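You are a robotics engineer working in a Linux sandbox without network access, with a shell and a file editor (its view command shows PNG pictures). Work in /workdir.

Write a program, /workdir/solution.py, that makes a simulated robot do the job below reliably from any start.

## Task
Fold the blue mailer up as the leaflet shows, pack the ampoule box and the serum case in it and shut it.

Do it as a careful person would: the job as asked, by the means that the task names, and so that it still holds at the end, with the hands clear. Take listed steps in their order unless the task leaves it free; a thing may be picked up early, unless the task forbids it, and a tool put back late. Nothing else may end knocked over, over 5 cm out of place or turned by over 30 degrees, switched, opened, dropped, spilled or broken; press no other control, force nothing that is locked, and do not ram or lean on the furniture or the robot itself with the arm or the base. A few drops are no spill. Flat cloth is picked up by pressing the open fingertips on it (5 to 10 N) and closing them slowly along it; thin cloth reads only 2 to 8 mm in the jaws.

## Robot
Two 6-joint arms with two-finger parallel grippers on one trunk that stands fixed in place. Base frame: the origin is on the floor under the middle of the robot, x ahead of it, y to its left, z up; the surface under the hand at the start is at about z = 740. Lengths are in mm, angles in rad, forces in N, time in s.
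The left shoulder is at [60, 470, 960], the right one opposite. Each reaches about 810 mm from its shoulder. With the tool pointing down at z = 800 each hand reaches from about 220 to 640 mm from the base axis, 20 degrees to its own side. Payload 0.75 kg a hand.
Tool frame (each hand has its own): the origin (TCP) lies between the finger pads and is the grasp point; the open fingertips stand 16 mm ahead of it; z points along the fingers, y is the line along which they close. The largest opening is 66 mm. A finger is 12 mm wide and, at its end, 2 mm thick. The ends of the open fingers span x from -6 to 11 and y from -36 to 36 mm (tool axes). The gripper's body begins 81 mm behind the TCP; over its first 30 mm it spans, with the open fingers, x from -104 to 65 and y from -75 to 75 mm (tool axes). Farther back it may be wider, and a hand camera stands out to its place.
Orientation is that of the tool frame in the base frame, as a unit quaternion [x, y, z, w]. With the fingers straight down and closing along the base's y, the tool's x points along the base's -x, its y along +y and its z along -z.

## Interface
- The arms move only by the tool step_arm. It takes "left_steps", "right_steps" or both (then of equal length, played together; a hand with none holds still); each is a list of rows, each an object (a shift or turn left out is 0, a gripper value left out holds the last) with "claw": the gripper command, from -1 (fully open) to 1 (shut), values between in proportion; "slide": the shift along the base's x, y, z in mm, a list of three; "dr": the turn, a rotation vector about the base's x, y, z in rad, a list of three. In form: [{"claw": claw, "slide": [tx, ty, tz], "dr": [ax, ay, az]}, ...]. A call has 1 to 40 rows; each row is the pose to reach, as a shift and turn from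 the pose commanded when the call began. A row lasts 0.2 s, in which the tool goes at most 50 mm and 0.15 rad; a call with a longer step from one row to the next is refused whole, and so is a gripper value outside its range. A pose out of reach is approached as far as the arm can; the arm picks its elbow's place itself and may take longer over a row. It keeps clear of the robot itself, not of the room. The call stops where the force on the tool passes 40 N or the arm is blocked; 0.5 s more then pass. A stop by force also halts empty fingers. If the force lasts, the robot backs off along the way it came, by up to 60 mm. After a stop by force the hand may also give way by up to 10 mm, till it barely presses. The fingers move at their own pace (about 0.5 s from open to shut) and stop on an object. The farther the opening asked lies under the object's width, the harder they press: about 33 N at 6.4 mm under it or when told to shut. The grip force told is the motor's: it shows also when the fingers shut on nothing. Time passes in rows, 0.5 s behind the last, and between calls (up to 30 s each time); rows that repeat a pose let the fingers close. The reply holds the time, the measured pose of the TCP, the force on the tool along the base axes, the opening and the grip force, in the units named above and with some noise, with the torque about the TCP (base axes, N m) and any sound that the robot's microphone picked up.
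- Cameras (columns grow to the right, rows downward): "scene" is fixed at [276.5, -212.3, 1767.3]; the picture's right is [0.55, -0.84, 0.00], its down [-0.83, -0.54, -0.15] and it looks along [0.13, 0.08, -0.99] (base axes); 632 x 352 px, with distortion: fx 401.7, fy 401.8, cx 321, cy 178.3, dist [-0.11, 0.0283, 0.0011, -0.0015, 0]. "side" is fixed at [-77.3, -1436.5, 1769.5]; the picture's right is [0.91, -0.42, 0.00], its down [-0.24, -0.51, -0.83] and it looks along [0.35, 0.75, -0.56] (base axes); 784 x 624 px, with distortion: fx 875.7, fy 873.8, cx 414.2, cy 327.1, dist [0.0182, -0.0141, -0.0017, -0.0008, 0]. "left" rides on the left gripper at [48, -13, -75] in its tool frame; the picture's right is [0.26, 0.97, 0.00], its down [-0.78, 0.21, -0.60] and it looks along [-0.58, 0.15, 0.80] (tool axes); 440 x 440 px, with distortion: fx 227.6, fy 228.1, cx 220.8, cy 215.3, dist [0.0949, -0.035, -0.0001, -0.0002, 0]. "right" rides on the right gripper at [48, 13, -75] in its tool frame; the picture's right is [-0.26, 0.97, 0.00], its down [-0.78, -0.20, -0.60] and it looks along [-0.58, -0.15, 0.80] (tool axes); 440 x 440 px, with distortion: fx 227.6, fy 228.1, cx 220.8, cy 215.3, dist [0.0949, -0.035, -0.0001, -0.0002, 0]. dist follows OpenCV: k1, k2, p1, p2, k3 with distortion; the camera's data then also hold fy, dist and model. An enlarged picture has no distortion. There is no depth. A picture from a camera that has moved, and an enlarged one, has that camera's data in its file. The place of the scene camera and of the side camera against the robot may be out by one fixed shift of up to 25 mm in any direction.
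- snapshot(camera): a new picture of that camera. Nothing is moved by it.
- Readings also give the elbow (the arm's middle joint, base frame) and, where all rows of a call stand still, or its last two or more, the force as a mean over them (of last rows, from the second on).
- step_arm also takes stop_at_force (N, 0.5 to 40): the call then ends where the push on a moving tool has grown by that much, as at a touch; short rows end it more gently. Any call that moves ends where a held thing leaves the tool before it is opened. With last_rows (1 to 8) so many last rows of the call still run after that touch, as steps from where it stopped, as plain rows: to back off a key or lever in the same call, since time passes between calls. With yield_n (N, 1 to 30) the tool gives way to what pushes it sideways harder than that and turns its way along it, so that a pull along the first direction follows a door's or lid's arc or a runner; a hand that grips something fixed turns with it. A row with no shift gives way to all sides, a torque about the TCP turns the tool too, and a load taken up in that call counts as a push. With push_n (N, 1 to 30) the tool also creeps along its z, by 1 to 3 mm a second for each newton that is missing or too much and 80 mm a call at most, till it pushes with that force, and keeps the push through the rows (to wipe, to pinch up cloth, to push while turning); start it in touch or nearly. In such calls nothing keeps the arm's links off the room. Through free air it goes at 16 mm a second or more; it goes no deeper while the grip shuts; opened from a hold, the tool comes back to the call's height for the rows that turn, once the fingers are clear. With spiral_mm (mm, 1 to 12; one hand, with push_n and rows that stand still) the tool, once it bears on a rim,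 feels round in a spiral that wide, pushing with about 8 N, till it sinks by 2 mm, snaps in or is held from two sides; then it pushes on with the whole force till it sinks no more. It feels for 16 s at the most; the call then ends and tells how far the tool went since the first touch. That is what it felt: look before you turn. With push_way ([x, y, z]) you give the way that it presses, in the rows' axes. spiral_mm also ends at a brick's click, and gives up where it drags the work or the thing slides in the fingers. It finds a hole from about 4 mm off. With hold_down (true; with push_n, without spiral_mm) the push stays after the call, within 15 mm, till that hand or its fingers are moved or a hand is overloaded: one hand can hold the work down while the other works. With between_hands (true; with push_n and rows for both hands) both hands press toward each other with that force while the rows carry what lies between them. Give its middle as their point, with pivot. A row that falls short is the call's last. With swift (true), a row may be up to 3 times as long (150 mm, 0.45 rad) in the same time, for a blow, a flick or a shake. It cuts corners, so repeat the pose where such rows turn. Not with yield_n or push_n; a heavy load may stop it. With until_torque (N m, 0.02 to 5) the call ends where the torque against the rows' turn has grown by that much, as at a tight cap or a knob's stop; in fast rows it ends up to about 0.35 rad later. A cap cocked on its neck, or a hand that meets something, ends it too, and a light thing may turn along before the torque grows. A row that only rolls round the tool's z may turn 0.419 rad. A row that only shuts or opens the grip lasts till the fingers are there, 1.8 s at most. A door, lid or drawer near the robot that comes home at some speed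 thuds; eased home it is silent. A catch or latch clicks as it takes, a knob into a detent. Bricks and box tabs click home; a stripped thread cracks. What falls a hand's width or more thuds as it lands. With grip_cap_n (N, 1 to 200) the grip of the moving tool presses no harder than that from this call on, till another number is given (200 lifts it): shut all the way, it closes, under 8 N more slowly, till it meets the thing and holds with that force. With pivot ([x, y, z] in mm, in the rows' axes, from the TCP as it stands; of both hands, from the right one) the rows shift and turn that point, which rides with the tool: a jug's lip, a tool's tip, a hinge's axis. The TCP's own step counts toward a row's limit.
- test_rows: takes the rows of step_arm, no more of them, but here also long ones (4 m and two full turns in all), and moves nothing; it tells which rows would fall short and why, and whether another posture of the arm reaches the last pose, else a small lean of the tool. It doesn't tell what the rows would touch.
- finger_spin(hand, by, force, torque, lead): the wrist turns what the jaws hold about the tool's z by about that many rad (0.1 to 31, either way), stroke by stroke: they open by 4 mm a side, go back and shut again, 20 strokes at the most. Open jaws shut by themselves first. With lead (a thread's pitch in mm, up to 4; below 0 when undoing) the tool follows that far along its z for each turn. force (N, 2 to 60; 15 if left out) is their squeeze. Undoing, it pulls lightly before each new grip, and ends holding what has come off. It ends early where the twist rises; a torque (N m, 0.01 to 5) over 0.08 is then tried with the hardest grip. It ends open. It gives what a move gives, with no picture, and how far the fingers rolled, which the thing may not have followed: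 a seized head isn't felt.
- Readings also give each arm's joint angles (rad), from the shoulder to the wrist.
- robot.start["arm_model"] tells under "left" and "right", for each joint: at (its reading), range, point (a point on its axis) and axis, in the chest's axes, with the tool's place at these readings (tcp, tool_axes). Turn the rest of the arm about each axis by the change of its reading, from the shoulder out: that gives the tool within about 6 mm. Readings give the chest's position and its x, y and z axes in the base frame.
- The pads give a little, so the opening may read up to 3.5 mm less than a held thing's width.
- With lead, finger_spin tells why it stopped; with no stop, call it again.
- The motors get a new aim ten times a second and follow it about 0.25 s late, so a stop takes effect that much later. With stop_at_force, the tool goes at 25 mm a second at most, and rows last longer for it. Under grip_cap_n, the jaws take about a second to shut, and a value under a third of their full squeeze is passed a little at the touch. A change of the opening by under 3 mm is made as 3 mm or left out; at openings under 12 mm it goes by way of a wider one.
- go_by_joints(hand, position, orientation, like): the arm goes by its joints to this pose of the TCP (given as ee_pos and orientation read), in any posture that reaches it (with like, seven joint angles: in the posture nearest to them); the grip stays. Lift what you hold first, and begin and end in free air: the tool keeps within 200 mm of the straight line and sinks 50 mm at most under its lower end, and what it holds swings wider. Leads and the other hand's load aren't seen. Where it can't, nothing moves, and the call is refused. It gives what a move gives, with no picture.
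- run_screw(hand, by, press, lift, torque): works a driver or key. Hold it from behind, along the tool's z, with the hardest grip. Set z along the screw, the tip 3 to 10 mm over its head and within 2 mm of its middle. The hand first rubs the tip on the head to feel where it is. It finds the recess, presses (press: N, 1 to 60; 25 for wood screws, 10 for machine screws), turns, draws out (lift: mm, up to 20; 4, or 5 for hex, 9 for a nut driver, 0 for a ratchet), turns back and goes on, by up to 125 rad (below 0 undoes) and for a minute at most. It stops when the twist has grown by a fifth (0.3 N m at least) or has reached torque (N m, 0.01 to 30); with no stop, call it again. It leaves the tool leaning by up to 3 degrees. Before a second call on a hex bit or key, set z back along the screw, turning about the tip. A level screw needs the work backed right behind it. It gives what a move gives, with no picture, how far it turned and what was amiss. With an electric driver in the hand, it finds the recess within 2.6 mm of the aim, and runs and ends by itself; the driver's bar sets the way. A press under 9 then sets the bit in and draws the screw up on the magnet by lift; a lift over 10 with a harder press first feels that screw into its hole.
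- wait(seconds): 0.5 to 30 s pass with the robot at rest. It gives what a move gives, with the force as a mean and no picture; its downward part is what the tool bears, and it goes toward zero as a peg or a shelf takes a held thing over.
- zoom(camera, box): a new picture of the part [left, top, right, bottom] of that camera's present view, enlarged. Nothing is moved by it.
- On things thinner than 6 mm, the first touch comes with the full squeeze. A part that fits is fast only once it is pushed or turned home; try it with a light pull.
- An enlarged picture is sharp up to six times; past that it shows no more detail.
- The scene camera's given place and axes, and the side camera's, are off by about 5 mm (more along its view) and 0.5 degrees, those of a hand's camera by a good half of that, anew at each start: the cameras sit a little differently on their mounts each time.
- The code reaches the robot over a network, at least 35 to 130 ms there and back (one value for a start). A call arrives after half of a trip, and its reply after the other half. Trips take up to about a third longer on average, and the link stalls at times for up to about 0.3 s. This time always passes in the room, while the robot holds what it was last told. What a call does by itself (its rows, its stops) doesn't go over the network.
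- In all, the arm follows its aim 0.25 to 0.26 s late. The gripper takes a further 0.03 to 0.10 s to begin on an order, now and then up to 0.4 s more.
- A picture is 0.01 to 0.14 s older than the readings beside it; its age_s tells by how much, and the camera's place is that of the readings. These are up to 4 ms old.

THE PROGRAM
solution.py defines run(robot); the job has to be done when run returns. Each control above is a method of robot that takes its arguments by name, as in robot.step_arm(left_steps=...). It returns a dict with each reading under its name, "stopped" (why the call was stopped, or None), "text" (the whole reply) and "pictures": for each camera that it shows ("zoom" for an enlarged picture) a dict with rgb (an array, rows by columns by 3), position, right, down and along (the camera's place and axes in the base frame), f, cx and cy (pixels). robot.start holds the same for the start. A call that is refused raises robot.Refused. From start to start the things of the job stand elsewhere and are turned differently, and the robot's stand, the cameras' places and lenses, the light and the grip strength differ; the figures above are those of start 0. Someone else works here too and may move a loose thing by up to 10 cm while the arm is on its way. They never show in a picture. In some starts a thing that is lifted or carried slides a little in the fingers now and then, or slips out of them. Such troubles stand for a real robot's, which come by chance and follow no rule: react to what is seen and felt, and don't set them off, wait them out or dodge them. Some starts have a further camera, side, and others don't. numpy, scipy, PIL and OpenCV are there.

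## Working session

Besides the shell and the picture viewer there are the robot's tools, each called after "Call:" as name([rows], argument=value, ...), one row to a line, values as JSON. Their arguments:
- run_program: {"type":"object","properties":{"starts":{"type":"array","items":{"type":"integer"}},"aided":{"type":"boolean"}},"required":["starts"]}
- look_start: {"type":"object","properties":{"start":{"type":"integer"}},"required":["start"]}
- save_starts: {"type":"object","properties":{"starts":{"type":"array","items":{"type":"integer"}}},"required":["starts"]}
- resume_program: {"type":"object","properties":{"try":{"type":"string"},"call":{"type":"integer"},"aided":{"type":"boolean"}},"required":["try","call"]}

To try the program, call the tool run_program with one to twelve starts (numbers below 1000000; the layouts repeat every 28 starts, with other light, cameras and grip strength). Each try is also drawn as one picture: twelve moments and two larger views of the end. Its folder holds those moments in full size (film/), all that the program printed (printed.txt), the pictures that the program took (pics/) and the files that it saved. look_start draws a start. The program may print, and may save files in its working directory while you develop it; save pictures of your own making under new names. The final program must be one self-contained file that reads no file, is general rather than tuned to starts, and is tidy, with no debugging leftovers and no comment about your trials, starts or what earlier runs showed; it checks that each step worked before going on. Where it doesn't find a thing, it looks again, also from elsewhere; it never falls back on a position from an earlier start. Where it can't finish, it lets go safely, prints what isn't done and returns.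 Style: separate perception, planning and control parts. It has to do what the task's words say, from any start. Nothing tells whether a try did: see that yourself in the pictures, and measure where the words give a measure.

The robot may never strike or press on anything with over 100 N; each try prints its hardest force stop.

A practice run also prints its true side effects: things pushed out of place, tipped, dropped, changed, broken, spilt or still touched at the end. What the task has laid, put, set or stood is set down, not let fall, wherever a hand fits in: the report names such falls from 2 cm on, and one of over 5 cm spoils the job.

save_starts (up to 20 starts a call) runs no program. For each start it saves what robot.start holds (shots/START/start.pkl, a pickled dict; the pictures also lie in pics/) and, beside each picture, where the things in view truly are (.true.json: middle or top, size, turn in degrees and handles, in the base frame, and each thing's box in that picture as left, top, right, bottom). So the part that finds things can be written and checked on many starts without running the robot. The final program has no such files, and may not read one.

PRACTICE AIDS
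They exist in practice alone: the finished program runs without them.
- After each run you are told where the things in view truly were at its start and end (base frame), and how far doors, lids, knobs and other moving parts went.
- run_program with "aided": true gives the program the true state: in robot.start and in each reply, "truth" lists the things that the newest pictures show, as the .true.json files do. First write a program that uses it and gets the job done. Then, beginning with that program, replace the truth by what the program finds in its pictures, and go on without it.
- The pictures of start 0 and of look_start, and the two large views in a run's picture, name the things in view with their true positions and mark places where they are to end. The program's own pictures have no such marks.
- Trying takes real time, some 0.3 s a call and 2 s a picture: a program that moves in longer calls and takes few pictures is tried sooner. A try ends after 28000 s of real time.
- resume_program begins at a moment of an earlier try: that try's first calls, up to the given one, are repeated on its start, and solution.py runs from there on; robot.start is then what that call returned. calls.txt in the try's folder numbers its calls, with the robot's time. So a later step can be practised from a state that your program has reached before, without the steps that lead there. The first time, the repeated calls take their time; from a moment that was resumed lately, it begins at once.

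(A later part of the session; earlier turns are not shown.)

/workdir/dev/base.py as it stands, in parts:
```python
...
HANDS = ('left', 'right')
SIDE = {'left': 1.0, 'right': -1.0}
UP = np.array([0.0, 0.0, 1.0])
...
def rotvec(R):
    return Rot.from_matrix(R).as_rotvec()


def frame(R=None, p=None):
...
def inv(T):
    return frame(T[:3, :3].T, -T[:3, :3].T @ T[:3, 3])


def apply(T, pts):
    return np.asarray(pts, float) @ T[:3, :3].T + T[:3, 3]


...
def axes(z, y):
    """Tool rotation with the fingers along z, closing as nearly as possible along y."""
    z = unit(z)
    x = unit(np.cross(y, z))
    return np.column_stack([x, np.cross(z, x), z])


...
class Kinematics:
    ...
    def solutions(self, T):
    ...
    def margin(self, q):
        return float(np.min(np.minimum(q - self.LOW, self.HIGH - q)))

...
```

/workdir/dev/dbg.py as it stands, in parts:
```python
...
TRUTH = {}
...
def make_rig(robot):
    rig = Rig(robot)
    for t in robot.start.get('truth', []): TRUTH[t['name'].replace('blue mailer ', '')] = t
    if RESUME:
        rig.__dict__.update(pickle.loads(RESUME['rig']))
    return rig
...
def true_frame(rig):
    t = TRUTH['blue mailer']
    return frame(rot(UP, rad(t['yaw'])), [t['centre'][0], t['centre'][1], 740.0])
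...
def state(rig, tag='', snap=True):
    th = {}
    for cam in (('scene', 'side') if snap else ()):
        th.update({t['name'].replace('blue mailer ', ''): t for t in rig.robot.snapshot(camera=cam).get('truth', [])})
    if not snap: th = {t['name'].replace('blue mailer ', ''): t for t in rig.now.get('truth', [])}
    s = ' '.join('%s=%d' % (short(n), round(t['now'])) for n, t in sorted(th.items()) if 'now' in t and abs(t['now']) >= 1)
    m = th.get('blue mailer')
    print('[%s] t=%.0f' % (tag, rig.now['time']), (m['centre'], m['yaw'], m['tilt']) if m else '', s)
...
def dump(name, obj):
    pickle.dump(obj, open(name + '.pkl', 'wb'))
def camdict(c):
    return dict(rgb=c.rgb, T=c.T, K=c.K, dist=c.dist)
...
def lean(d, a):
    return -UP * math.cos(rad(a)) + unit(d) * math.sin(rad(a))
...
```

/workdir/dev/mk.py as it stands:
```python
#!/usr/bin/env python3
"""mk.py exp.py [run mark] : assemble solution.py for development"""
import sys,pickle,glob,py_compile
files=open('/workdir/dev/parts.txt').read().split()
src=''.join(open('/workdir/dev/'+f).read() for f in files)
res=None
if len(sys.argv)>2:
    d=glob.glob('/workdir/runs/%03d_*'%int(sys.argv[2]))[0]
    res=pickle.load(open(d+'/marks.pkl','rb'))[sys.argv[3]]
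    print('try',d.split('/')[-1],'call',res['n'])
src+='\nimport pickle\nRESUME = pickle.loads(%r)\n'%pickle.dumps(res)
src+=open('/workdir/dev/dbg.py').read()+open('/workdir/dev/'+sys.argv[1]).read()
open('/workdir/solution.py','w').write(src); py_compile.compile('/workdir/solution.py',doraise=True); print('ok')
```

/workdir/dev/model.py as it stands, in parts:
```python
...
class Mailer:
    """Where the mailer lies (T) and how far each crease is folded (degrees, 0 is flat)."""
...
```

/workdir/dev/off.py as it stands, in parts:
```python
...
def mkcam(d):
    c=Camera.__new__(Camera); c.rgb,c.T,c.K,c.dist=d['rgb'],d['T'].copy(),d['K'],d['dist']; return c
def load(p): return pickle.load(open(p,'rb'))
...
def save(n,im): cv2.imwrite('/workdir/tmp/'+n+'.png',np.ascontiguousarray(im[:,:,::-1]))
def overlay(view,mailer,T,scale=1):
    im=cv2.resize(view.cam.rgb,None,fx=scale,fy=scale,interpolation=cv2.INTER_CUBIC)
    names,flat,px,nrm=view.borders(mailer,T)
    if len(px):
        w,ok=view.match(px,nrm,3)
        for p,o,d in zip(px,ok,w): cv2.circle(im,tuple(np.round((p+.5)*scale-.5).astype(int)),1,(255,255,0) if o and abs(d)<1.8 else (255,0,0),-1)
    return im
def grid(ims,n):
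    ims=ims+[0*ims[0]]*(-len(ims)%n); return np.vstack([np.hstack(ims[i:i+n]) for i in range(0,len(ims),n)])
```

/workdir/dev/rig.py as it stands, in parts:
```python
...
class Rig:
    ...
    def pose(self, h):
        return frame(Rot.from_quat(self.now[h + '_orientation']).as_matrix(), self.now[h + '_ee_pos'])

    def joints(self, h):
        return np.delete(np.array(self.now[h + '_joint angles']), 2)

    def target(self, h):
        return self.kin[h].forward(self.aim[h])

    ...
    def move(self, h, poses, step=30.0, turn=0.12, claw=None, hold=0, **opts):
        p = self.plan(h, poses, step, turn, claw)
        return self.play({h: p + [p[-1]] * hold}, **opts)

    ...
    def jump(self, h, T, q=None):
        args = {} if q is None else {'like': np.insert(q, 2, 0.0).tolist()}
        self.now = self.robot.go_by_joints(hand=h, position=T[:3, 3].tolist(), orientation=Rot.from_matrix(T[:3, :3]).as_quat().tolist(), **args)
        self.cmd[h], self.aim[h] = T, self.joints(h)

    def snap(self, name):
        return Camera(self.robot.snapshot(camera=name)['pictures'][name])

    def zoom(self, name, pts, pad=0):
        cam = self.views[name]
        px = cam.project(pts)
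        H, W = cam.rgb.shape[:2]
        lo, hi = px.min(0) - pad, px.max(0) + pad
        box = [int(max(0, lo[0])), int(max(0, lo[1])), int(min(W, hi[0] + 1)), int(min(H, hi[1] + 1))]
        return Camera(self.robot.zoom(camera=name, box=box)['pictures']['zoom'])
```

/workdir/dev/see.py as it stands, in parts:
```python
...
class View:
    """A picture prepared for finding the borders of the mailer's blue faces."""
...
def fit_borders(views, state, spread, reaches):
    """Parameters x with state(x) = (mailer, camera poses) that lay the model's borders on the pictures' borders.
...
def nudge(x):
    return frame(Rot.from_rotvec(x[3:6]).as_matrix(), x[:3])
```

View /workdir/tmp/leaf.png

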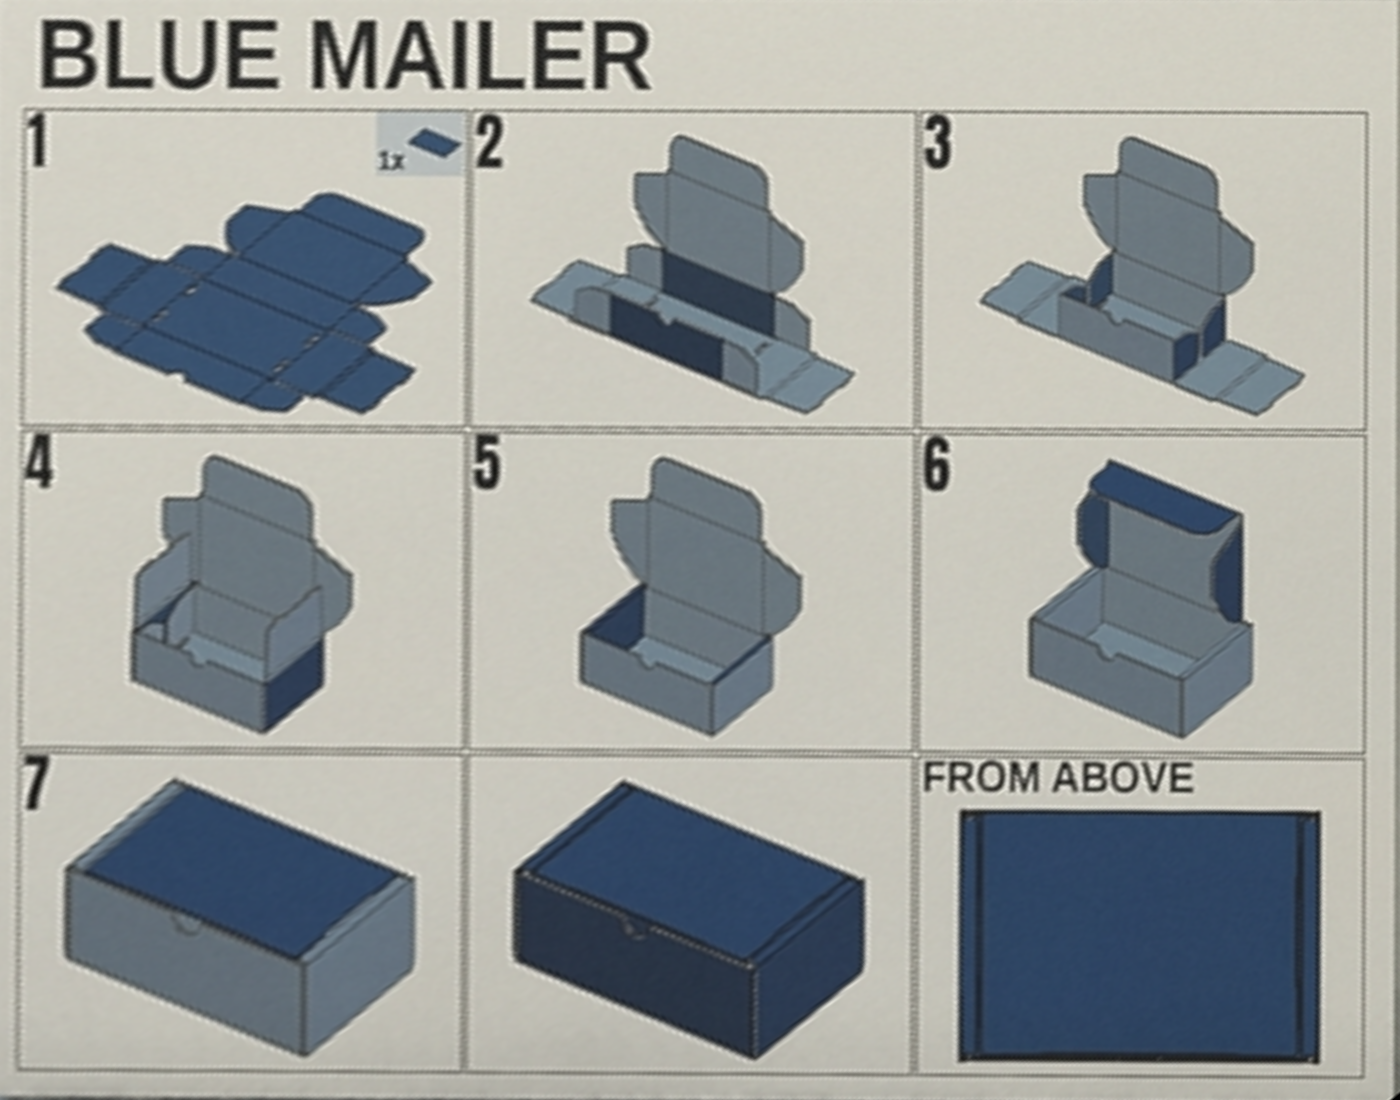

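```bash
cd /workdir/dev; cat t1.py; cat e3.py | head -50; python3 - <<'E'
import json,glob
for s in range(14):
    f=glob.glob(f'/workdir/shots/{s}/pics/*scene*.true.json')[0]
    th={t['name']:t for t in json.load(open(f))['things']}
    import pickle
    st=pickle.load(open(f'/workdir/shots/{s}/start.pkl','rb'))
    g=lambda n:(th[n]['centre'],th[n]['yaw']) if n in th else None
    print(s,g('blue mailer'),g('ampoule box'),g('serum case'),list(st['pictures']),st['chest position'],st['left_ee_pos'],st['right_ee_pos'])
print([k for k in st])
E
```

```text
exec(open('/workdir/dev/off.py').read())
import time
d=load('runs/008_start9/log.pkl'); M=d['M']; m=Mailer(M); ims=[]; out=[]
for p in d['pics']:
    v=View(mkcam(p['cam'])); rel=inv(p['pose'])@v.cam.T; t=time.time()
    x,C,cnt=fit_borders([v],lambda x:(m,[p['pose']@nudge(x)@rel]),[8,8,8,.06,.06,.06],[28,20,14,10,6,4,3,3])
    T=p['pose']@nudge(x); c=sum(cnt.values())
    print(p['h'][0],np.round(p['q'],1),'dp',T[:3,3]-p['pose'][:3,3],'rot w',np.degrees(rotvec(T[:3,:3]@p['pose'][:3,:3].T)),'tool',np.degrees(x[3:]),c,'sd',np.sqrt(np.diag(C))[:3].max().round(1))
    ims.append(overlay(v,m,T@rel)); out.append(dict(p,true=T,c=c,C=C))
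print(time.time()-t); pickle.dump(out,open('tmp/fit8.pkl','wb'))
save('a',grid(ims[::7][:6],3))

def main(robot):
    rig = make_rig(robot)
    M = true_frame(rig)
    for h in HANDS: rig.jump(h, shifted(rig.pose(h), [0, 0, 10]))
    X, Y = M[:3, 0], M[:3, 1]
    RL = axes(lean(X, 25), -X); RR = axes(lean(-X, 30), -X)
    rig.move('left', at_tip(apply(M, [-30, -20, 40]), RL), claw=1); rep(rig, 'left', M, 'above'); rig.learn('left')
    rig.move('left', at_tip(apply(M, [-30, -20, -6]), RL), 10); rep(rig, 'left', M, 'down')
    h = 'right'
    rig.move(h, at_tip(apply(M, [165, -90, 40]), RR), claw=1); rep(rig, h, M, 'above'); rig.learn(h)
    mark(rig, 'held')
    rig.move(h, at_tip(apply(M, [165, -90, -3]), RR), 10); rep(rig, h, M, 'down')
    for x in (155, 150, 145, 140, 135):
        rig.move(h, at_tip(apply(M, [x, -90, -3]), RR), 5); rep(rig, h, M, x)
    def see(tag):
        rep(rig, h, M, tag); look(rig, None, cam=h, tag=tag); state(rig, tag)
    see('pressed')
    def arc(a, r): return at_tip(apply(M, [90 + r * math.cos(rad(a)), -90, 1.5 + r * math.sin(rad(a))]), RR)
    rig.move(h, [arc(a, 45) for a in (0, 10, 20, 30)], 5); see('30')
    rig.move(h, [arc(a, 42) for a in (40, 50, 60)], 5); see('60')
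    last = 60
    for top in (90, 120, 150):
        rig.move(h, [arc(a, 42) for a in range(last, top + 1, 10)], 5); see(str(top))
        rig.move(h, [arc(a, 42) for a in range(top, 9, -10)], 8); see('back')
        last = 10
    rig.now = robot.wait(seconds=20); see('waited')
0 ([371.0, -151.0, 741.0], -114.0) ([436.0, 139.0, 749.0], 101.0) ([310.0, -441.0, 749.0], 141.0) ['scene', 'right', 'left', 'side'] [0.1, -0.2, 960.0] [290.3, -4.6, 1044.4] [405.2, -357.9, 971.4]
1 ([380.0, -159.0, 741.0], -94.0) ([359.0, 198.0, 749.0], 43.0) ([412.0, -496.0, 749.0], 93.0) ['scene', 'right', 'left', 'side'] [0.0, -0.0, 960.0] [353.7, 18.7, 1024.1] [377.0, -362.3, 1053.9]
2 ([336.0, -222.0, 741.0], -57.0) ([390.0, 78.0, 749.0], -21.0) ([243.0, -462.0, 749.0], 47.0) ['scene', 'right', 'left', 'side'] [0.1, -0.1, 959.9] [286.0, -44.4, 943.2] [337.3, -476.0, 1025.7]
3 ([347.0, -172.0, 741.0], -93.0) ([290.0, 148.0, 749.0], -17.0) ([419.0, -503.0, 749.0], -91.0) ['scene', 'right', 'left', 'side'] [0.0, 0.1, 959.9] [289.2, 6.2, 944.5] [339.1, -454.6, 1014.4]
4 ([302.0, -129.0, 741.0], -106.0) ([429.0, 147.0, 749.0], -157.0) ([283.0, -424.0, 749.0], 45.0) ['scene', 'right', 'left', 'side'] [-0.0, -0.1, 960.1] [289.2, -7.5, 1000.0] [389.8, -364.3, 1025.9]
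5 ([320.0, -214.0, 741.0], -108.0) ([419.0, 75.0, 749.0], -22.0) ([373.0, -468.0, 749.0], 77.0) ['scene', 'right', 'left', 'side'] [-0.1, -0.1, 960.1] [409.4, 558.1, 934.8] [354.2, -470.2, 1049.2]
6 ([376.0, -97.0, 741.0], -110.0) ([589.0, 214.0, 749.0], 48.0) ([449.0, -469.0, 749.0], -168.0) ['scene', 'right', 'left', 'side'] [0.1, -0.1, 959.8] [287.7, 36.3, 1039.4] [421.0, -273.1, 987.1]
7 ([385.0, -115.0, 741.0], -121.0) ([299.0, 147.0, 749.0], 164.0) ([404.0, -445.0, 749.0], -10.0) ['scene', 'right', 'left', 'side'] [0.1, 0.1, 960.0] [289.8, 8.4, 1041.3] [452.6, -367.6, 999.8]
8 ([329.0, -122.0, 741.0], -62.0) ([495.0, 206.0, 749.0], 63.0) ([298.0, -428.0, 749.0], -44.0) ['scene', 'right', 'left', 'side'] [0.0, -0.0, 959.9] [349.6, 56.7, 1026.6] [434.6, -407.6, 989.2]
9 ([317.0, -41.0, 741.0], -78.0) ([319.0, 277.0, 749.0], 74.0) ([299.0, -442.0, 749.0], -84.0) ['scene', 'right', 'left', 'side'] [-0.1, -0.1, 959.9] [281.2, 71.8, 1065.9] [468.9, -374.1, 991.7]
10 ([352.0, -152.0, 741.0], -123.0) ([391.0, 184.0, 749.0], -124.0) ([310.0, -488.0, 749.0], -152.0) ['scene', 'right', 'left', 'side'] [0.1, 0.0, 960.1] [287.9, -27.6, 944.3] [306.8, -325.7, 970.9]
11 ([295.0, -108.0, 741.0], -109.0) ([254.0, 234.0, 749.0], 105.0) ([324.0, -427.0, 749.0], 139.0) ['scene', 'right', 'left', 'side'] [-0.1, -0.1, 959.9] [286.7, 44.1, 1061.4] [419.0, -339.4, 1004.9]
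12 ([369.0, -140.0, 741.0], -109.0) ([396.0, 194.0, 749.0], -37.0) ([448.0, -485.0, 749.0], 6.0) ['scene', 'right', 'left', 'side'] [0.0, 0.1, 960.0] [353.9, 19.9, 1007.8] [341.5, -308.3, 1026.7]
13 ([320.0, -132.0, 741.0], -72.0) ([444.0, 123.0, 749.0], 30.0) ([308.0, -434.0, 749.0], 149.0) ['scene', 'right', 'left', 'side'] [-0.1, 0.1, 959.9] [289.1, -5.8, 944.0] [308.3, -338.6, 1006.6]
['stopped', 'text', 'time', 'left_ee_pos', 'left_orientation', 'left_wrist_force', 'left_ft_torque', 'left_opening', 'left_finger_force', 'left_joint angles', 'left_elbow', 'right_ee_pos', 'right_orientation', 'right_wrist_force', 'right_ft_torque', 'right_opening', 'right_finger_force', 'right_joint angles', 'right_elbow', 'chest position', 'chest axes', 'pictures', 'arm_model']
```

```bash
cd /workdir/dev; cat > e9.py <<'E'

def main(robot):
    rig = make_rig(robot)
    state(rig); M = true_frame(rig)
    rng = np.random.default_rng(1)
    pics = []
    park = {h: frame(axes(-UP, [0, 1, 0]), [330, SIDE[h] * 430, 1020]) for h in HANDS}
    for h in HANDS: rig.jump(h, park[h])
    scene = camdict(rig.zoom('scene', apply(M, [[x, y, 0] for x in (-240, 240) for y in (-130, 300)])))
    for h in HANDS:
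        k = rig.kin[h]; c = []
        while len(c) < 22:
            at = apply(M, [rng.uniform(-150, 150), rng.uniform(-80, 120), 0])
            a = rng.uniform(0, 6.28); z = lean([math.cos(a), math.sin(a), 0], rng.uniform(0, 55))
            a = rng.uniform(0, 6.28); R = axes(z, [math.cos(a), math.sin(a), 0])
            view = R @ [-0.58, 0.15 * SIDE[h], 0.8]
            if view[2] > -0.7: continue
            p = at + view / view[2] * rng.uniform(150, 230) - R @ [48, -13 * SIDE[h], -75]
            T = frame(R, p)
            if p[2] < 830 or p[0] > 520 or p[0] < 270 or abs(p[1] - SIDE[h] * 470) > 640: continue
            s = [q for q in k.solutions(T) if k.margin(q) > 0.15 and abs(q[4]) > 0.3 and abs(q[3]) < 1.9]
            if s: c.append((T, s[0]))
        q = rig.joints(h)
        while c:
            i = min(range(len(c)), key=lambda i: np.abs(c[i][1] - q).sum()); T, q = c.pop(i)
            q0 = rig.joints(h)
            try: rig.jump(h, T, q)
            except robot.Refused as e: print('refused', str(e)[:80]); continue
            cam = rig.snap(h)
            pics.append(dict(h=h, q=rig.joints(h), q0=q0, qc=q, pose=rig.pose(h), cam=camdict(cam), o=rig.now[h + '_opening']))
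        for claw in (-0.5, 0, 0.5, 1):
            rig.move(h, rig.cmd[h], claw=claw, hold=3)
            pics.append(dict(h=h, q=rig.joints(h), q0=q0, pose=rig.pose(h), cam=camdict(rig.snap(h)), o=rig.now[h + '_opening'], fingers=1))
        rig.move(h, rig.target(h), claw=-1)
        rig.jump(h, park[h])
    state(rig)
    dump('log', dict(M=M, pics=pics, scene=scene, truth=TRUTH))
E
python3 mk.py e9.py
```

```text
ok
```

Call:
run_program(starts=[0,3,9], aided=true)

```text
start 0: the program ran to its end; ended at 89 s after 114 calls; force stops 0; side effects: none; picture: runs/015_start0/film.png
truly, at the start (base frame, mm): blue mailer middle [371.0, -151.0, 741.0], turned -114.0 degrees; ampoule box middle [436.0, 139.0, 749.0], turned 101.0 degrees; blue mailer inside top [374.0, -153.0, 743.0], turned -114.0 degrees; serum case middle [310.0, -441.0, 749.0], turned 141.0 degrees; blue mailer right back ear middle [405.0, -293.0, 741.0], turned to 0.0 degrees (shut 90.0, open 0.0); blue mailer right lid wing middle [492.0, -318.0, 741.0], turned to 0.0 degrees (shut 90.0, open 0.0); blue mailer right inner wall middle [294.0, -326.0, 741.0], turned to 0.0 degrees (shut 90.0, open 0.0); blue mailer right wall top middle [307.0, -296.0, 741.0], turned to 0.0 degrees (shut 90.0, open 0.0); blue mailer right outer wall middle [321.0, -265.0, 741.0], turned to -0.0 degrees (shut 90.0, open 0.0); blue mailer back wall middle [453.0, -187.0, 741.0], turned to -0.0 degrees (shut 90.0, open 0.0); blue mailer lid middle [533.0, -222.0, 741.0], turned to -0.0 degrees (shut 90.0, open 0.0); blue mailer left front ear middle [336.0, -9.0, 741.0], turned to -0.0 degrees (shut 90.0, open 0.0); blue mailer right front ear middle [243.0, -222.0, 741.0], turned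 to -0.0 degrees (shut 90.0, open 0.0); blue mailer front wall middle [289.0, -115.0, 741.0], turned to 0.0 degrees (shut 90.0, open 0.0); blue mailer tuck flap middle [610.0, -256.0, 741.0], turned to -0.0 degrees (shut 90.0, open 0.0); blue mailer left outer wall middle [420.0, -37.0, 741.0], turned to -0.0 degrees (shut 90.0, open 0.0)
truly, at the end (base frame, mm): blue mailer middle [371.0, -151.0, 741.0], turned -114.0 degrees; ampoule box middle [436.0, 139.0, 749.0], turned 101.0 degrees; blue mailer inside top [374.0, -153.0, 743.0], turned -114.0 degrees; serum case middle [310.0, -441.0, 749.0], turned 141.0 degrees; scrap tray middle [360.0, 410.0, 755.0], turned -90.0 degrees; element middle [310.0, 555.0, 762.0], turned -90.0 degrees; blue mailer right inner wall middle [294.0, -326.0, 741.0], turned to 0.0 degrees (shut 90.0, open 0.0); blue mailer right wall top middle [307.0, -296.0, 741.0], turned to 0.0 degrees (shut 90.0, open 0.0); blue mailer right back ear middle [405.0, -293.0, 741.0], turned to 0.0 degrees (shut 90.0, open 0.0); clogged element middle [460.0, 560.0, 762.0], turned -90.0 degrees; blue mailer right outer wall middle [321.0, -265.0, 741.0], turned to -0.0 degrees (shut 90.0, open 0.0); blue mailer right lid wing middle [492.0, -318.0, 741.0], turned to 0.0 degrees (shut 90.0, open 0.0); blue mailer right front ear middle [243.0, -222.0, 741.0], turned to -0.0 degrees (shut 90.0, open 0.0); blue mailer back wall middle [453.0, -187.0, 741.0], turned to -0.0 degrees (shut 90.0, open 0.0); blue mailer lid middle [533.0, -222.0, 741.0], turned to -0.0 degrees (shut 90.0, open 0.0); blue mailer front wall middle [289.0, -115.0, 741.0], turned to 0.0 degrees (shut 90.0, open 0.0)
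truly, parts that move: blue mailer right back ear turns from 90 (shut) to 0 (open) degrees: 0 at the start, 0 to 0 on the way, 0 at the end; blue mailer right lid wing turns from 90 (shut) to 0 (open) degrees: 0 at the start, 0 to 0 on the way, 0 at the end; blue mailer right inner wall turns from 90 (shut) to 0 (open) degrees: 0 at the start, 0 to 0 on the way, 0 at the end; blue mailer right wall top turns from 90 (shut) to 0 (open) degrees: 0 at the start, 0 to 0 on the way, 0 at the end; blue mailer right outer wall turns from 90 (shut) to 0 (open) degrees: -0 at the start, -0 to -0 on the way, -0 at the end; blue mailer back wall turns from 90 (shut) to 0 (open) degrees: -0 at the start, -0 to -0 on the way, -0 at the end; blue mailer lid turns from 90 (shut) to 0 (open) degrees: -0 at the start, -0 to -0 on the way, -0 at the end; blue mailer left front ear turns from 90 (shut) to 0 (open) degrees: -0 at the start, -0 to -0 on the way, -0 at the end

start 3: the program ran to its end; ended at 89 s after 115 calls; force stops 0; side effects: none; picture: runs/015_start3/film.png
truly, at the start (base frame, mm): blue mailer middle [347.0, -172.0, 741.0], turned -93.0 degrees; ampoule box middle [290.0, 148.0, 749.0], turned -17.0 degrees; blue mailer inside top [351.0, -172.0, 743.0], turned -93.0 degrees; serum case middle [419.0, -503.0, 749.0], turned -91.0 degrees; blue mailer left front ear middle [265.0, -51.0, 741.0], turned to -0.0 degrees (shut 90.0, open 0.0); blue mailer left wall top middle [356.0, -15.0, 741.0], turned to 0.0 degrees (shut 90.0, open 0.0); blue mailer left inner wall middle [357.0, 19.0, 741.0], turned to 0.0 degrees (shut 90.0, open 0.0); blue mailer left outer wall middle [354.0, -48.0, 741.0], turned to -0.0 degrees (shut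 90.0, open 0.0); blue mailer left back ear middle [441.0, -61.0, 741.0], turned to 0.0 degrees (shut 90.0, open 0.0); blue mailer front wall middle [258.0, -167.0, 741.0], turned to 0.0 degrees (shut 90.0, open 0.0); blue mailer right inner wall middle [337.0, -363.0, 741.0], turned to 0.0 degrees (shut 90.0, open 0.0); blue mailer right wall top middle [339.0, -330.0, 741.0], turned to 0.0 degrees (shut 90.0, open 0.0); blue mailer back wall middle [437.0, -177.0, 741.0], turned to -0.0 degrees (shut 90.0, open 0.0); blue mailer right outer wall middle [340.0, -296.0, 741.0], turned to -0.0 degrees (shut 90.0, open 0.0); blue mailer left lid wing middle [531.0, -77.0, 741.0], turned to 0.0 degrees (shut 90.0, open 0.0); blue mailer right back ear middle [429.0, -293.0, 741.0], turned to 0.0 degrees (shut 90.0, open 0.0)
truly, at the end (base frame, mm): blue mailer middle [347.0, -172.0, 741.0], turned -93.0 degrees; ampoule box middle [290.0, 148.0, 749.0], turned -17.0 degrees; blue mailer inside top [351.0, -172.0, 743.0], turned -93.0 degrees; serum case middle [419.0, -503.0, 749.0], turned -91.0 degrees; scrap tray middle [360.0, 410.0, 755.0], turned -90.0 degrees; blue mailer right inner wall middle [337.0, -363.0, 741.0], turned to 0.0 degrees (shut 90.0, open 0.0); element middle [310.0, 555.0, 762.0], turned -90.0 degrees; blue mailer right wall top middle [339.0, -330.0, 741.0], turned to 0.0 degrees (shut 90.0, open 0.0); blue mailer right outer wall middle [340.0, -296.0, 741.0], turned to -0.0 degrees (shut 90.0, open 0.0); blue mailer right front ear middle [253.0, -283.0, 741.0], turned to -0.0 degrees (shut 90.0, open 0.0); blue mailer right back ear middle [429.0, -293.0, 741.0], turned to 0.0 degrees (shut 90.0, open 0.0); blue mailer right lid wing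 middle [520.0, -286.0, 741.0], turned to 0.0 degrees (shut 90.0, open 0.0); blue mailer front wall middle [258.0, -167.0, 741.0], turned to 0.0 degrees (shut 90.0, open 0.0); blue mailer back wall middle [437.0, -177.0, 741.0], turned to -0.0 degrees (shut 90.0, open 0.0); blue mailer lid middle [524.0, -182.0, 741.0], turned to -0.0 degrees (shut 90.0, open 0.0)
truly, parts that move: blue mailer left front ear turns from 90 (shut) to 0 (open) degrees: -0 at the start, -0 to -0 on the way, -0 at the end; blue mailer left wall top turns from 90 (shut) to 0 (open) degrees: 0 at the start, 0 to 0 on the way, 0 at the end; blue mailer left inner wall turns from 90 (shut) to 0 (open) degrees: 0 at the start, 0 to 0 on the way, 0 at the end; blue mailer left outer wall turns from 90 (shut) to 0 (open) degrees: -0 at the start, -0 to -0 on the way, -0 at the end; blue mailer left back ear turns from 90 (shut) to 0 (open) degrees: 0 at the start, 0 to 0 on the way, 0 at the end; blue mailer front wall turns from 90 (shut) to 0 (open) degrees: 0 at the start, 0 to 0 on the way, 0 at the end; blue mailer right inner wall turns from 90 (shut) to 0 (open) degrees: 0 at the start, 0 to 0 on the way, 0 at the end; blue mailer right wall top turns from 90 (shut) to 0 (open) degrees: 0 at the start, 0 to 0 on the way, 0 at the end

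start 9: the program ran to its end; ended at 90 s after 115 calls; force stops 0; side effects: none; picture: runs/015_start9/film.png
truly, at the start (base frame, mm): blue mailer middle [317.0, -41.0, 741.0], turned -78.0 degrees; ampoule box middle [319.0, 277.0, 749.0], turned 74.0 degrees; blue mailer inside top [321.0, -40.0, 743.0], turned -78.0 degrees; serum case middle [299.0, -442.0, 749.0], turned -84.0 degrees; blue mailer right inner wall middle [358.0, -228.0, 741.0], turned to 0.0 degrees (shut 90.0, open 0.0); blue mailer left outer wall middle [291.0, 80.0, 741.0], turned to -0.0 degrees (shut 90.0, open 0.0); blue mailer left wall top middle [284.0, 113.0, 741.0], turned to 0.0 degrees (shut 90.0, open 0.0); blue mailer right wall top middle [351.0, -196.0, 741.0], turned to 0.0 degrees (shut 90.0, open 0.0); blue mailer left front ear middle [206.0, 53.0, 741.0], turned to -0.0 degrees (shut 90.0, open 0.0); blue mailer left inner wall middle [276.0, 145.0, 741.0], turned to 0.0 degrees (shut 90.0, open 0.0); blue mailer left back ear middle [379.0, 91.0, 741.0], turned to 0.0 degrees (shut 90.0, open 0.0); blue mailer right back ear middle [428.0, -136.0, 741.0], turned to 0.0 degrees (shut 90.0, open 0.0); blue mailer front wall middle [230.0, -60.0, 741.0], turned to 0.0 degrees (shut 90.0, open 0.0); blue mailer right outer wall middle [344.0, -162.0, 741.0], turned to -0.0 degrees (shut 90.0, open 0.0); blue mailer back wall middle [405.0, -22.0, 741.0], turned to -0.0 degrees (shut 90.0, open 0.0); blue mailer right lid wing middle [514.0, -105.0, 741.0], turned to 0.0 degrees (shut 90.0, open 0.0)
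truly, at the end (base frame, mm): blue mailer middle [317.0, -41.0, 741.0], turned -78.0 degrees; ampoule box middle [319.0, 277.0, 749.0], turned 74.0 degrees; blue mailer inside top [321.0, -40.0, 743.0], turned -78.0 degrees; serum case middle [299.0, -442.0, 749.0], turned -84.0 degrees; scrap tray middle [310.0, 460.0, 755.0], turned -90.0 degrees; element middle [260.0, 605.0, 762.0], turned -90.0 degrees; clogged element middle [410.0, 610.0, 762.0], turned -90.0 degrees; blue mailer right inner wall middle [358.0, -228.0, 741.0], turned to 0.0 degrees (shut 90.0, open 0.0); blue mailer right wall top middle [351.0, -196.0, 741.0], turned to 0.0 degrees (shut 90.0, open 0.0); blue mailer right front ear middle [256.0, -174.0, 741.0], turned to -0.0 degrees (shut 90.0, open 0.0); blue mailer right outer wall middle [344.0, -162.0, 741.0], turned to -0.0 degrees (shut 90.0, open 0.0); blue mailer left inner wall middle [276.0, 145.0, 741.0], turned to 0.0 degrees (shut 90.0, open 0.0); blue mailer right back ear middle [428.0, -136.0, 741.0], turned to 0.0 degrees (shut 90.0, open 0.0); blue mailer left wall top middle [284.0, 113.0, 741.0], turned to 0.0 degrees (shut 90.0, open 0.0); blue mailer left back ear middle [379.0, 91.0, 741.0], turned to 0.0 degrees (shut 90.0, open 0.0); blue mailer left outer wall middle [291.0, 80.0, 741.0], turned to -0.0 degrees (shut 90.0, open 0.0)
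truly, parts that move: blue mailer right inner wall turns from 90 (shut) to 0 (open) degrees: 0 at the start, 0 to 0 on the way, 0 at the end; blue mailer left outer wall turns from 90 (shut) to 0 (open) degrees: -0 at the start, -0 to -0 on the way, -0 at the end; blue mailer left wall top turns from 90 (shut) to 0 (open) degrees: 0 at the start, 0 to 0 on the way, 0 at the end; blue mailer right wall top turns from 90 (shut) to 0 (open) degrees: 0 at the start, 0 to 0 on the way, 0 at the end; blue mailer left front ear turns from 90 (shut) to 0 (open) degrees: -0 at the start, -0 to -0 on the way, -0 at the end; blue mailer left inner wall turns from 90 (shut) to 0 (open) degrees: 0 at the start, 0 to 0 on the way, 0 at the end; blue mailer left back ear turns from 90 (shut) to 0 (open) degrees: 0 at the start, 0 to 0 on the way, 0 at the end; blue mailer right back ear turns from 90 (shut) to 0 (open) degrees: 0 at the start, 0 to 0 on the way, 0 at the end
```

```bash
cd /workdir; cat > dev/t2.py <<'E'
exec(open('/workdir/dev/off.py').read())
for s in (0,3,9):
    d=load(f'runs/015_start{s}/log.pkl'); M=d['M']; m=Mailer(M); ims=[]; out=[]
    for p in d['pics']:
        if p.get('fingers'): continue
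        v=View(mkcam(p['cam'])); rel=inv(p['pose'])@v.cam.T
        x,C,cnt=fit_borders([v],lambda x:(m,[p['pose']@nudge(x)@rel]),[10,10,10,.07,.07,.07],[36,28,20,14,10,6,4,3,3])
        T=p['pose']@nudge(x); c=sum(cnt.values())
        if s==0: print(p['h'][0],np.round(p['q'],1),'dp',T[:3,3]-p['pose'][:3,3],'rot w',np.degrees(rotvec(T[:3,:3]@p['pose'][:3,:3].T)),c,'sd',np.sqrt(np.diag(C))[:3].max().round(1))
        ims.append(overlay(v,m,T@rel)); out.append(dict(p,true=T,c=c,C=C,rel=rel))
    pickle.dump(out,open(f'tmp/fit15_{s}.pkl','wb'))
    if s==0: save('a',grid(ims[::6][:8],4))
E
python3 dev/t2.py
```

```text
l [ 1.   0.6  1.5  0.   1.1 -0.2] dp [2.6 9.9 4.5] rot w [ 1.7  0.3 -3.8] [278. 266.] sd 0.9
l [ 1.   0.6  1.3 -0.1  1.2 -0.4] dp [3.  8.5 5. ] rot w [ 2.1  0.4 -3.4] [332. 302.] sd 0.9
l [ 1.   0.7  1.2 -0.2  1.3 -0.6] dp [4.7 8.6 6.1] rot w [ 2.1  0.4 -3.4] [406. 375.] sd 0.6
l [ 1.1  0.8  1.1 -0.2  1.3 -0. ] dp [1.9 8.7 4.9] rot w [ 2.2  0.2 -3.4] [374. 335.] sd 0.6
l [ 1.2  0.8  1.  -0.1  1.3 -0.1] dp [1.7 9.5 3.6] rot w [ 2.1 -0.2 -3.4] [426. 353.] sd 0.4
l [ 1.1  1.   0.8  0.   1.3 -0.1] dp [1.2 9.  3.2] rot w [ 1.7 -0.2 -3.6] [366. 292.] sd 0.4
l [ 1.2  1.   0.7 -0.1  1.3 -0.3] dp [1.9 9.  3.8] rot w [ 2.2 -0.2 -3.3] [344. 271.] sd 0.5
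l [ 1.2  1.   0.8 -0.6  1.4 -0.8] dp [4.9 6.7 7.1] rot w [ 3.  -0.3 -2.3] [485. 429.] sd 0.3
l [ 1.1  0.7  1.3 -0.5  1.2 -0.9] dp [7.6 6.5 7.3] rot w [ 2.8  0.  -3. ] [268. 217.] sd 0.6
l [ 0.9  0.7  1.3  0.2  1.2 -0.9] dp [4.3 9.6 3.2] rot w [ 1.5 -0.1 -3.9] [393. 353.] sd 0.5
l [ 0.9  0.7  1.2 -0.2  1.1 -1.6] dp [8.  5.8 5.2] rot w [ 2.3 -0.2 -3.4] [365. 315.] sd 0.4
l [ 0.8  0.9  0.8  0.1  1.6 -1.4] dp [7.6 7.3 4.3] rot w [ 1.3  0.2 -3.6] [343. 301.] sd 0.8
l [0.9 1.1 0.5 0.4 1.8 0.1] dp [0.9 8.  4.6] rot w [ 0.6  0.2 -3.6] [487. 453.] sd 0.4
l [1.  1.1 0.5 0.2 1.7 1.2] dp [-1.1  2.9  4.7] rot w [ 0.7  0.3 -3.5] [240. 219.] sd 0.8
l [1.1 0.9 0.9 0.  1.3 1.5] dp [-1.2  2.4  3.4] rot w [ 1.1  0.2 -3.7] [168. 144.] sd 1.2
l [1.  0.8 1.2 0.  1.2 0.5] dp [-0.4  6.7  4.2] rot w [ 1.5  0.5 -3.7] [293. 253.] sd 0.8
l [1.  0.8 1.2 0.3 1.1 0.5] dp [-1.3  6.9  3.2] rot w [ 1.1 -0.1 -4. ] [289. 257.] sd 0.6
l [1.  0.9 1.  0.6 1.  0.5] dp [-3.7  6.1  1.7] rot w [ 0.7 -0.9 -4. ] [455. 378.] sd 0.4
l [ 1.3  0.9  1.1 -1.   0.9 -1.2] dp [5.4 3.2 8.2] rot w [ 3.  -1.7 -1.8] [375. 339.] sd 0.3
l [ 1.   0.8  1.3 -1.   0.5 -1.7] dp [7.2 0.7 6.2] rot w [ 3.  -1.5 -2.3] [277. 219.] sd 0.5
l [ 1.2  0.5  1.8 -1.   0.8 -0.9] dp [7.8 4.3 8.7] rot w [ 3.  -1.4 -2.5] [438. 416.] sd 0.5
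l [ 1.   0.6  1.7 -1.4  0.5 -0.5] dp [8.  4.6 7. ] rot w [ 2.9 -2.  -2.1] [373. 337.] sd 0.3
r [ 0.7  0.2  1.9 -0.1  1.  -0.5] dp [-0.6 -2.4  3.8] rot w [-0.2  0.7 -3.8] [471. 371.] sd 0.4
r [0.7 0.3 1.9 0.1 0.9 0.7] dp [ 0.4 -1.1  3.4] rot w [-0.5  0.8 -3.7] [327. 318.] sd 0.4
r [0.7 0.5 1.6 0.  1.  1.1] dp [ 1.1 -1.3  3.8] rot w [-0.7  0.4 -3.6] [237. 205.] sd 0.5
r [0.6 0.5 1.6 0.2 0.9 1.5] dp [ 1.5 -1.   2.9] rot w [-1.   1.3 -3.4] [224. 198.] sd 0.4
r [ 1.   0.5  1.5 -0.   1.3  2.2] dp [ 2.6 -1.1  4.3] rot w [-1.4 -0.4 -3.5] [271. 235.] sd 0.7
r [ 1.1  0.6  1.3 -0.1  1.2  2.4] dp [ 3.3 -1.1  5. ] rot w [-0.9 -0.1 -3.8] [429. 357.] sd 0.6
r [ 1.   0.5  1.6 -0.4  0.9  2.4] dp [ 3.2 -1.4  3.6] rot w [-0.  -0.2 -3.9] [292. 240.] sd 0.5
r [0.8 0.2 2.1 0.1 0.7 2.6] dp [ 0.4 -2.2  2.9] rot w [-0.8  1.1 -3.5] [136. 116.] sd 1.0
r [0.4 0.5 1.6 0.3 1.1 2.8] dp [-0.3 -1.5  3.3] rot w [-1.7  1.6 -3. ] [199. 176.] sd 0.7
r [0.4 0.8 1.3 1.1 1.1 1.9] dp [ 0.1 -1.4  2.6] rot w [-1.   3.2 -1.6] [280. 256.] sd 0.8
r [0.5 0.4 2.  0.9 0.5 2.1] dp [-1.1 -0.3  1.8] rot w [ 0.3  2.7 -2.6] [332. 279.] sd 0.3
r [0.3 0.4 2.2 1.6 0.6 1.2] dp [-0.7  0.9  3. ] rot w [ 1.5  2.9 -1.8] [388. 329.] sd 0.4
r [ 1.   0.2  2.3 -0.7  0.4  2.9] dp [ 1.9 -2.3  3.1] rot w [ 0.5  0.4 -3.7] [150. 136.] sd 0.9
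r [0.8 0.9 0.7 0.  1.5 1.6] dp [ 3.4 -0.7  4. ] rot w [-1.1  0.2 -3.8] [325. 254.] sd 0.4
r [ 0.5  0.9  1.   0.3  1.7 -0.9] dp [ 2.  -1.   3.9] rot w [-2.   1.6 -3.1] [189. 183.] sd 0.9
r [ 0.7  0.7  1.4  0.5  1.4 -0.6] dp [ 1.5 -0.6  5.1] rot w [-2.2  1.6 -2.8] [163. 157.] sd 1.1
r [ 0.6  0.7  1.3 -0.1  1.2 -1.7] dp [ 0.3 -2.1  3.6] rot w [-0.9  0.6 -3.9] [209. 168.] sd 0.6
r [ 0.5  0.7  1.2  0.   1.5 -2.7] dp [ 1.3 -1.8  4.8] rot w [-1.9  0.6 -3.5] [200. 181.] sd 1.0
r [ 1.   0.8  1.1 -0.4  1.4 -2.6] dp [ 2.9 -1.4  5.1] rot w [-0.4 -0.8 -3.9] [301. 225.] sd 0.4
r [ 0.8  0.6  1.7 -1.1  0.5 -1.5] dp [ 2.7 -3.1  2.4] rot w [ 1.3  0.5 -3.6] [210. 158.] sd 0.8
r [ 0.3  0.2  2.1  0.4  0.6 -2.8] dp [-2.9 -1.5  2.8] rot w [-0.2  2.1 -3.1] [269. 222.] sd 0.8
```

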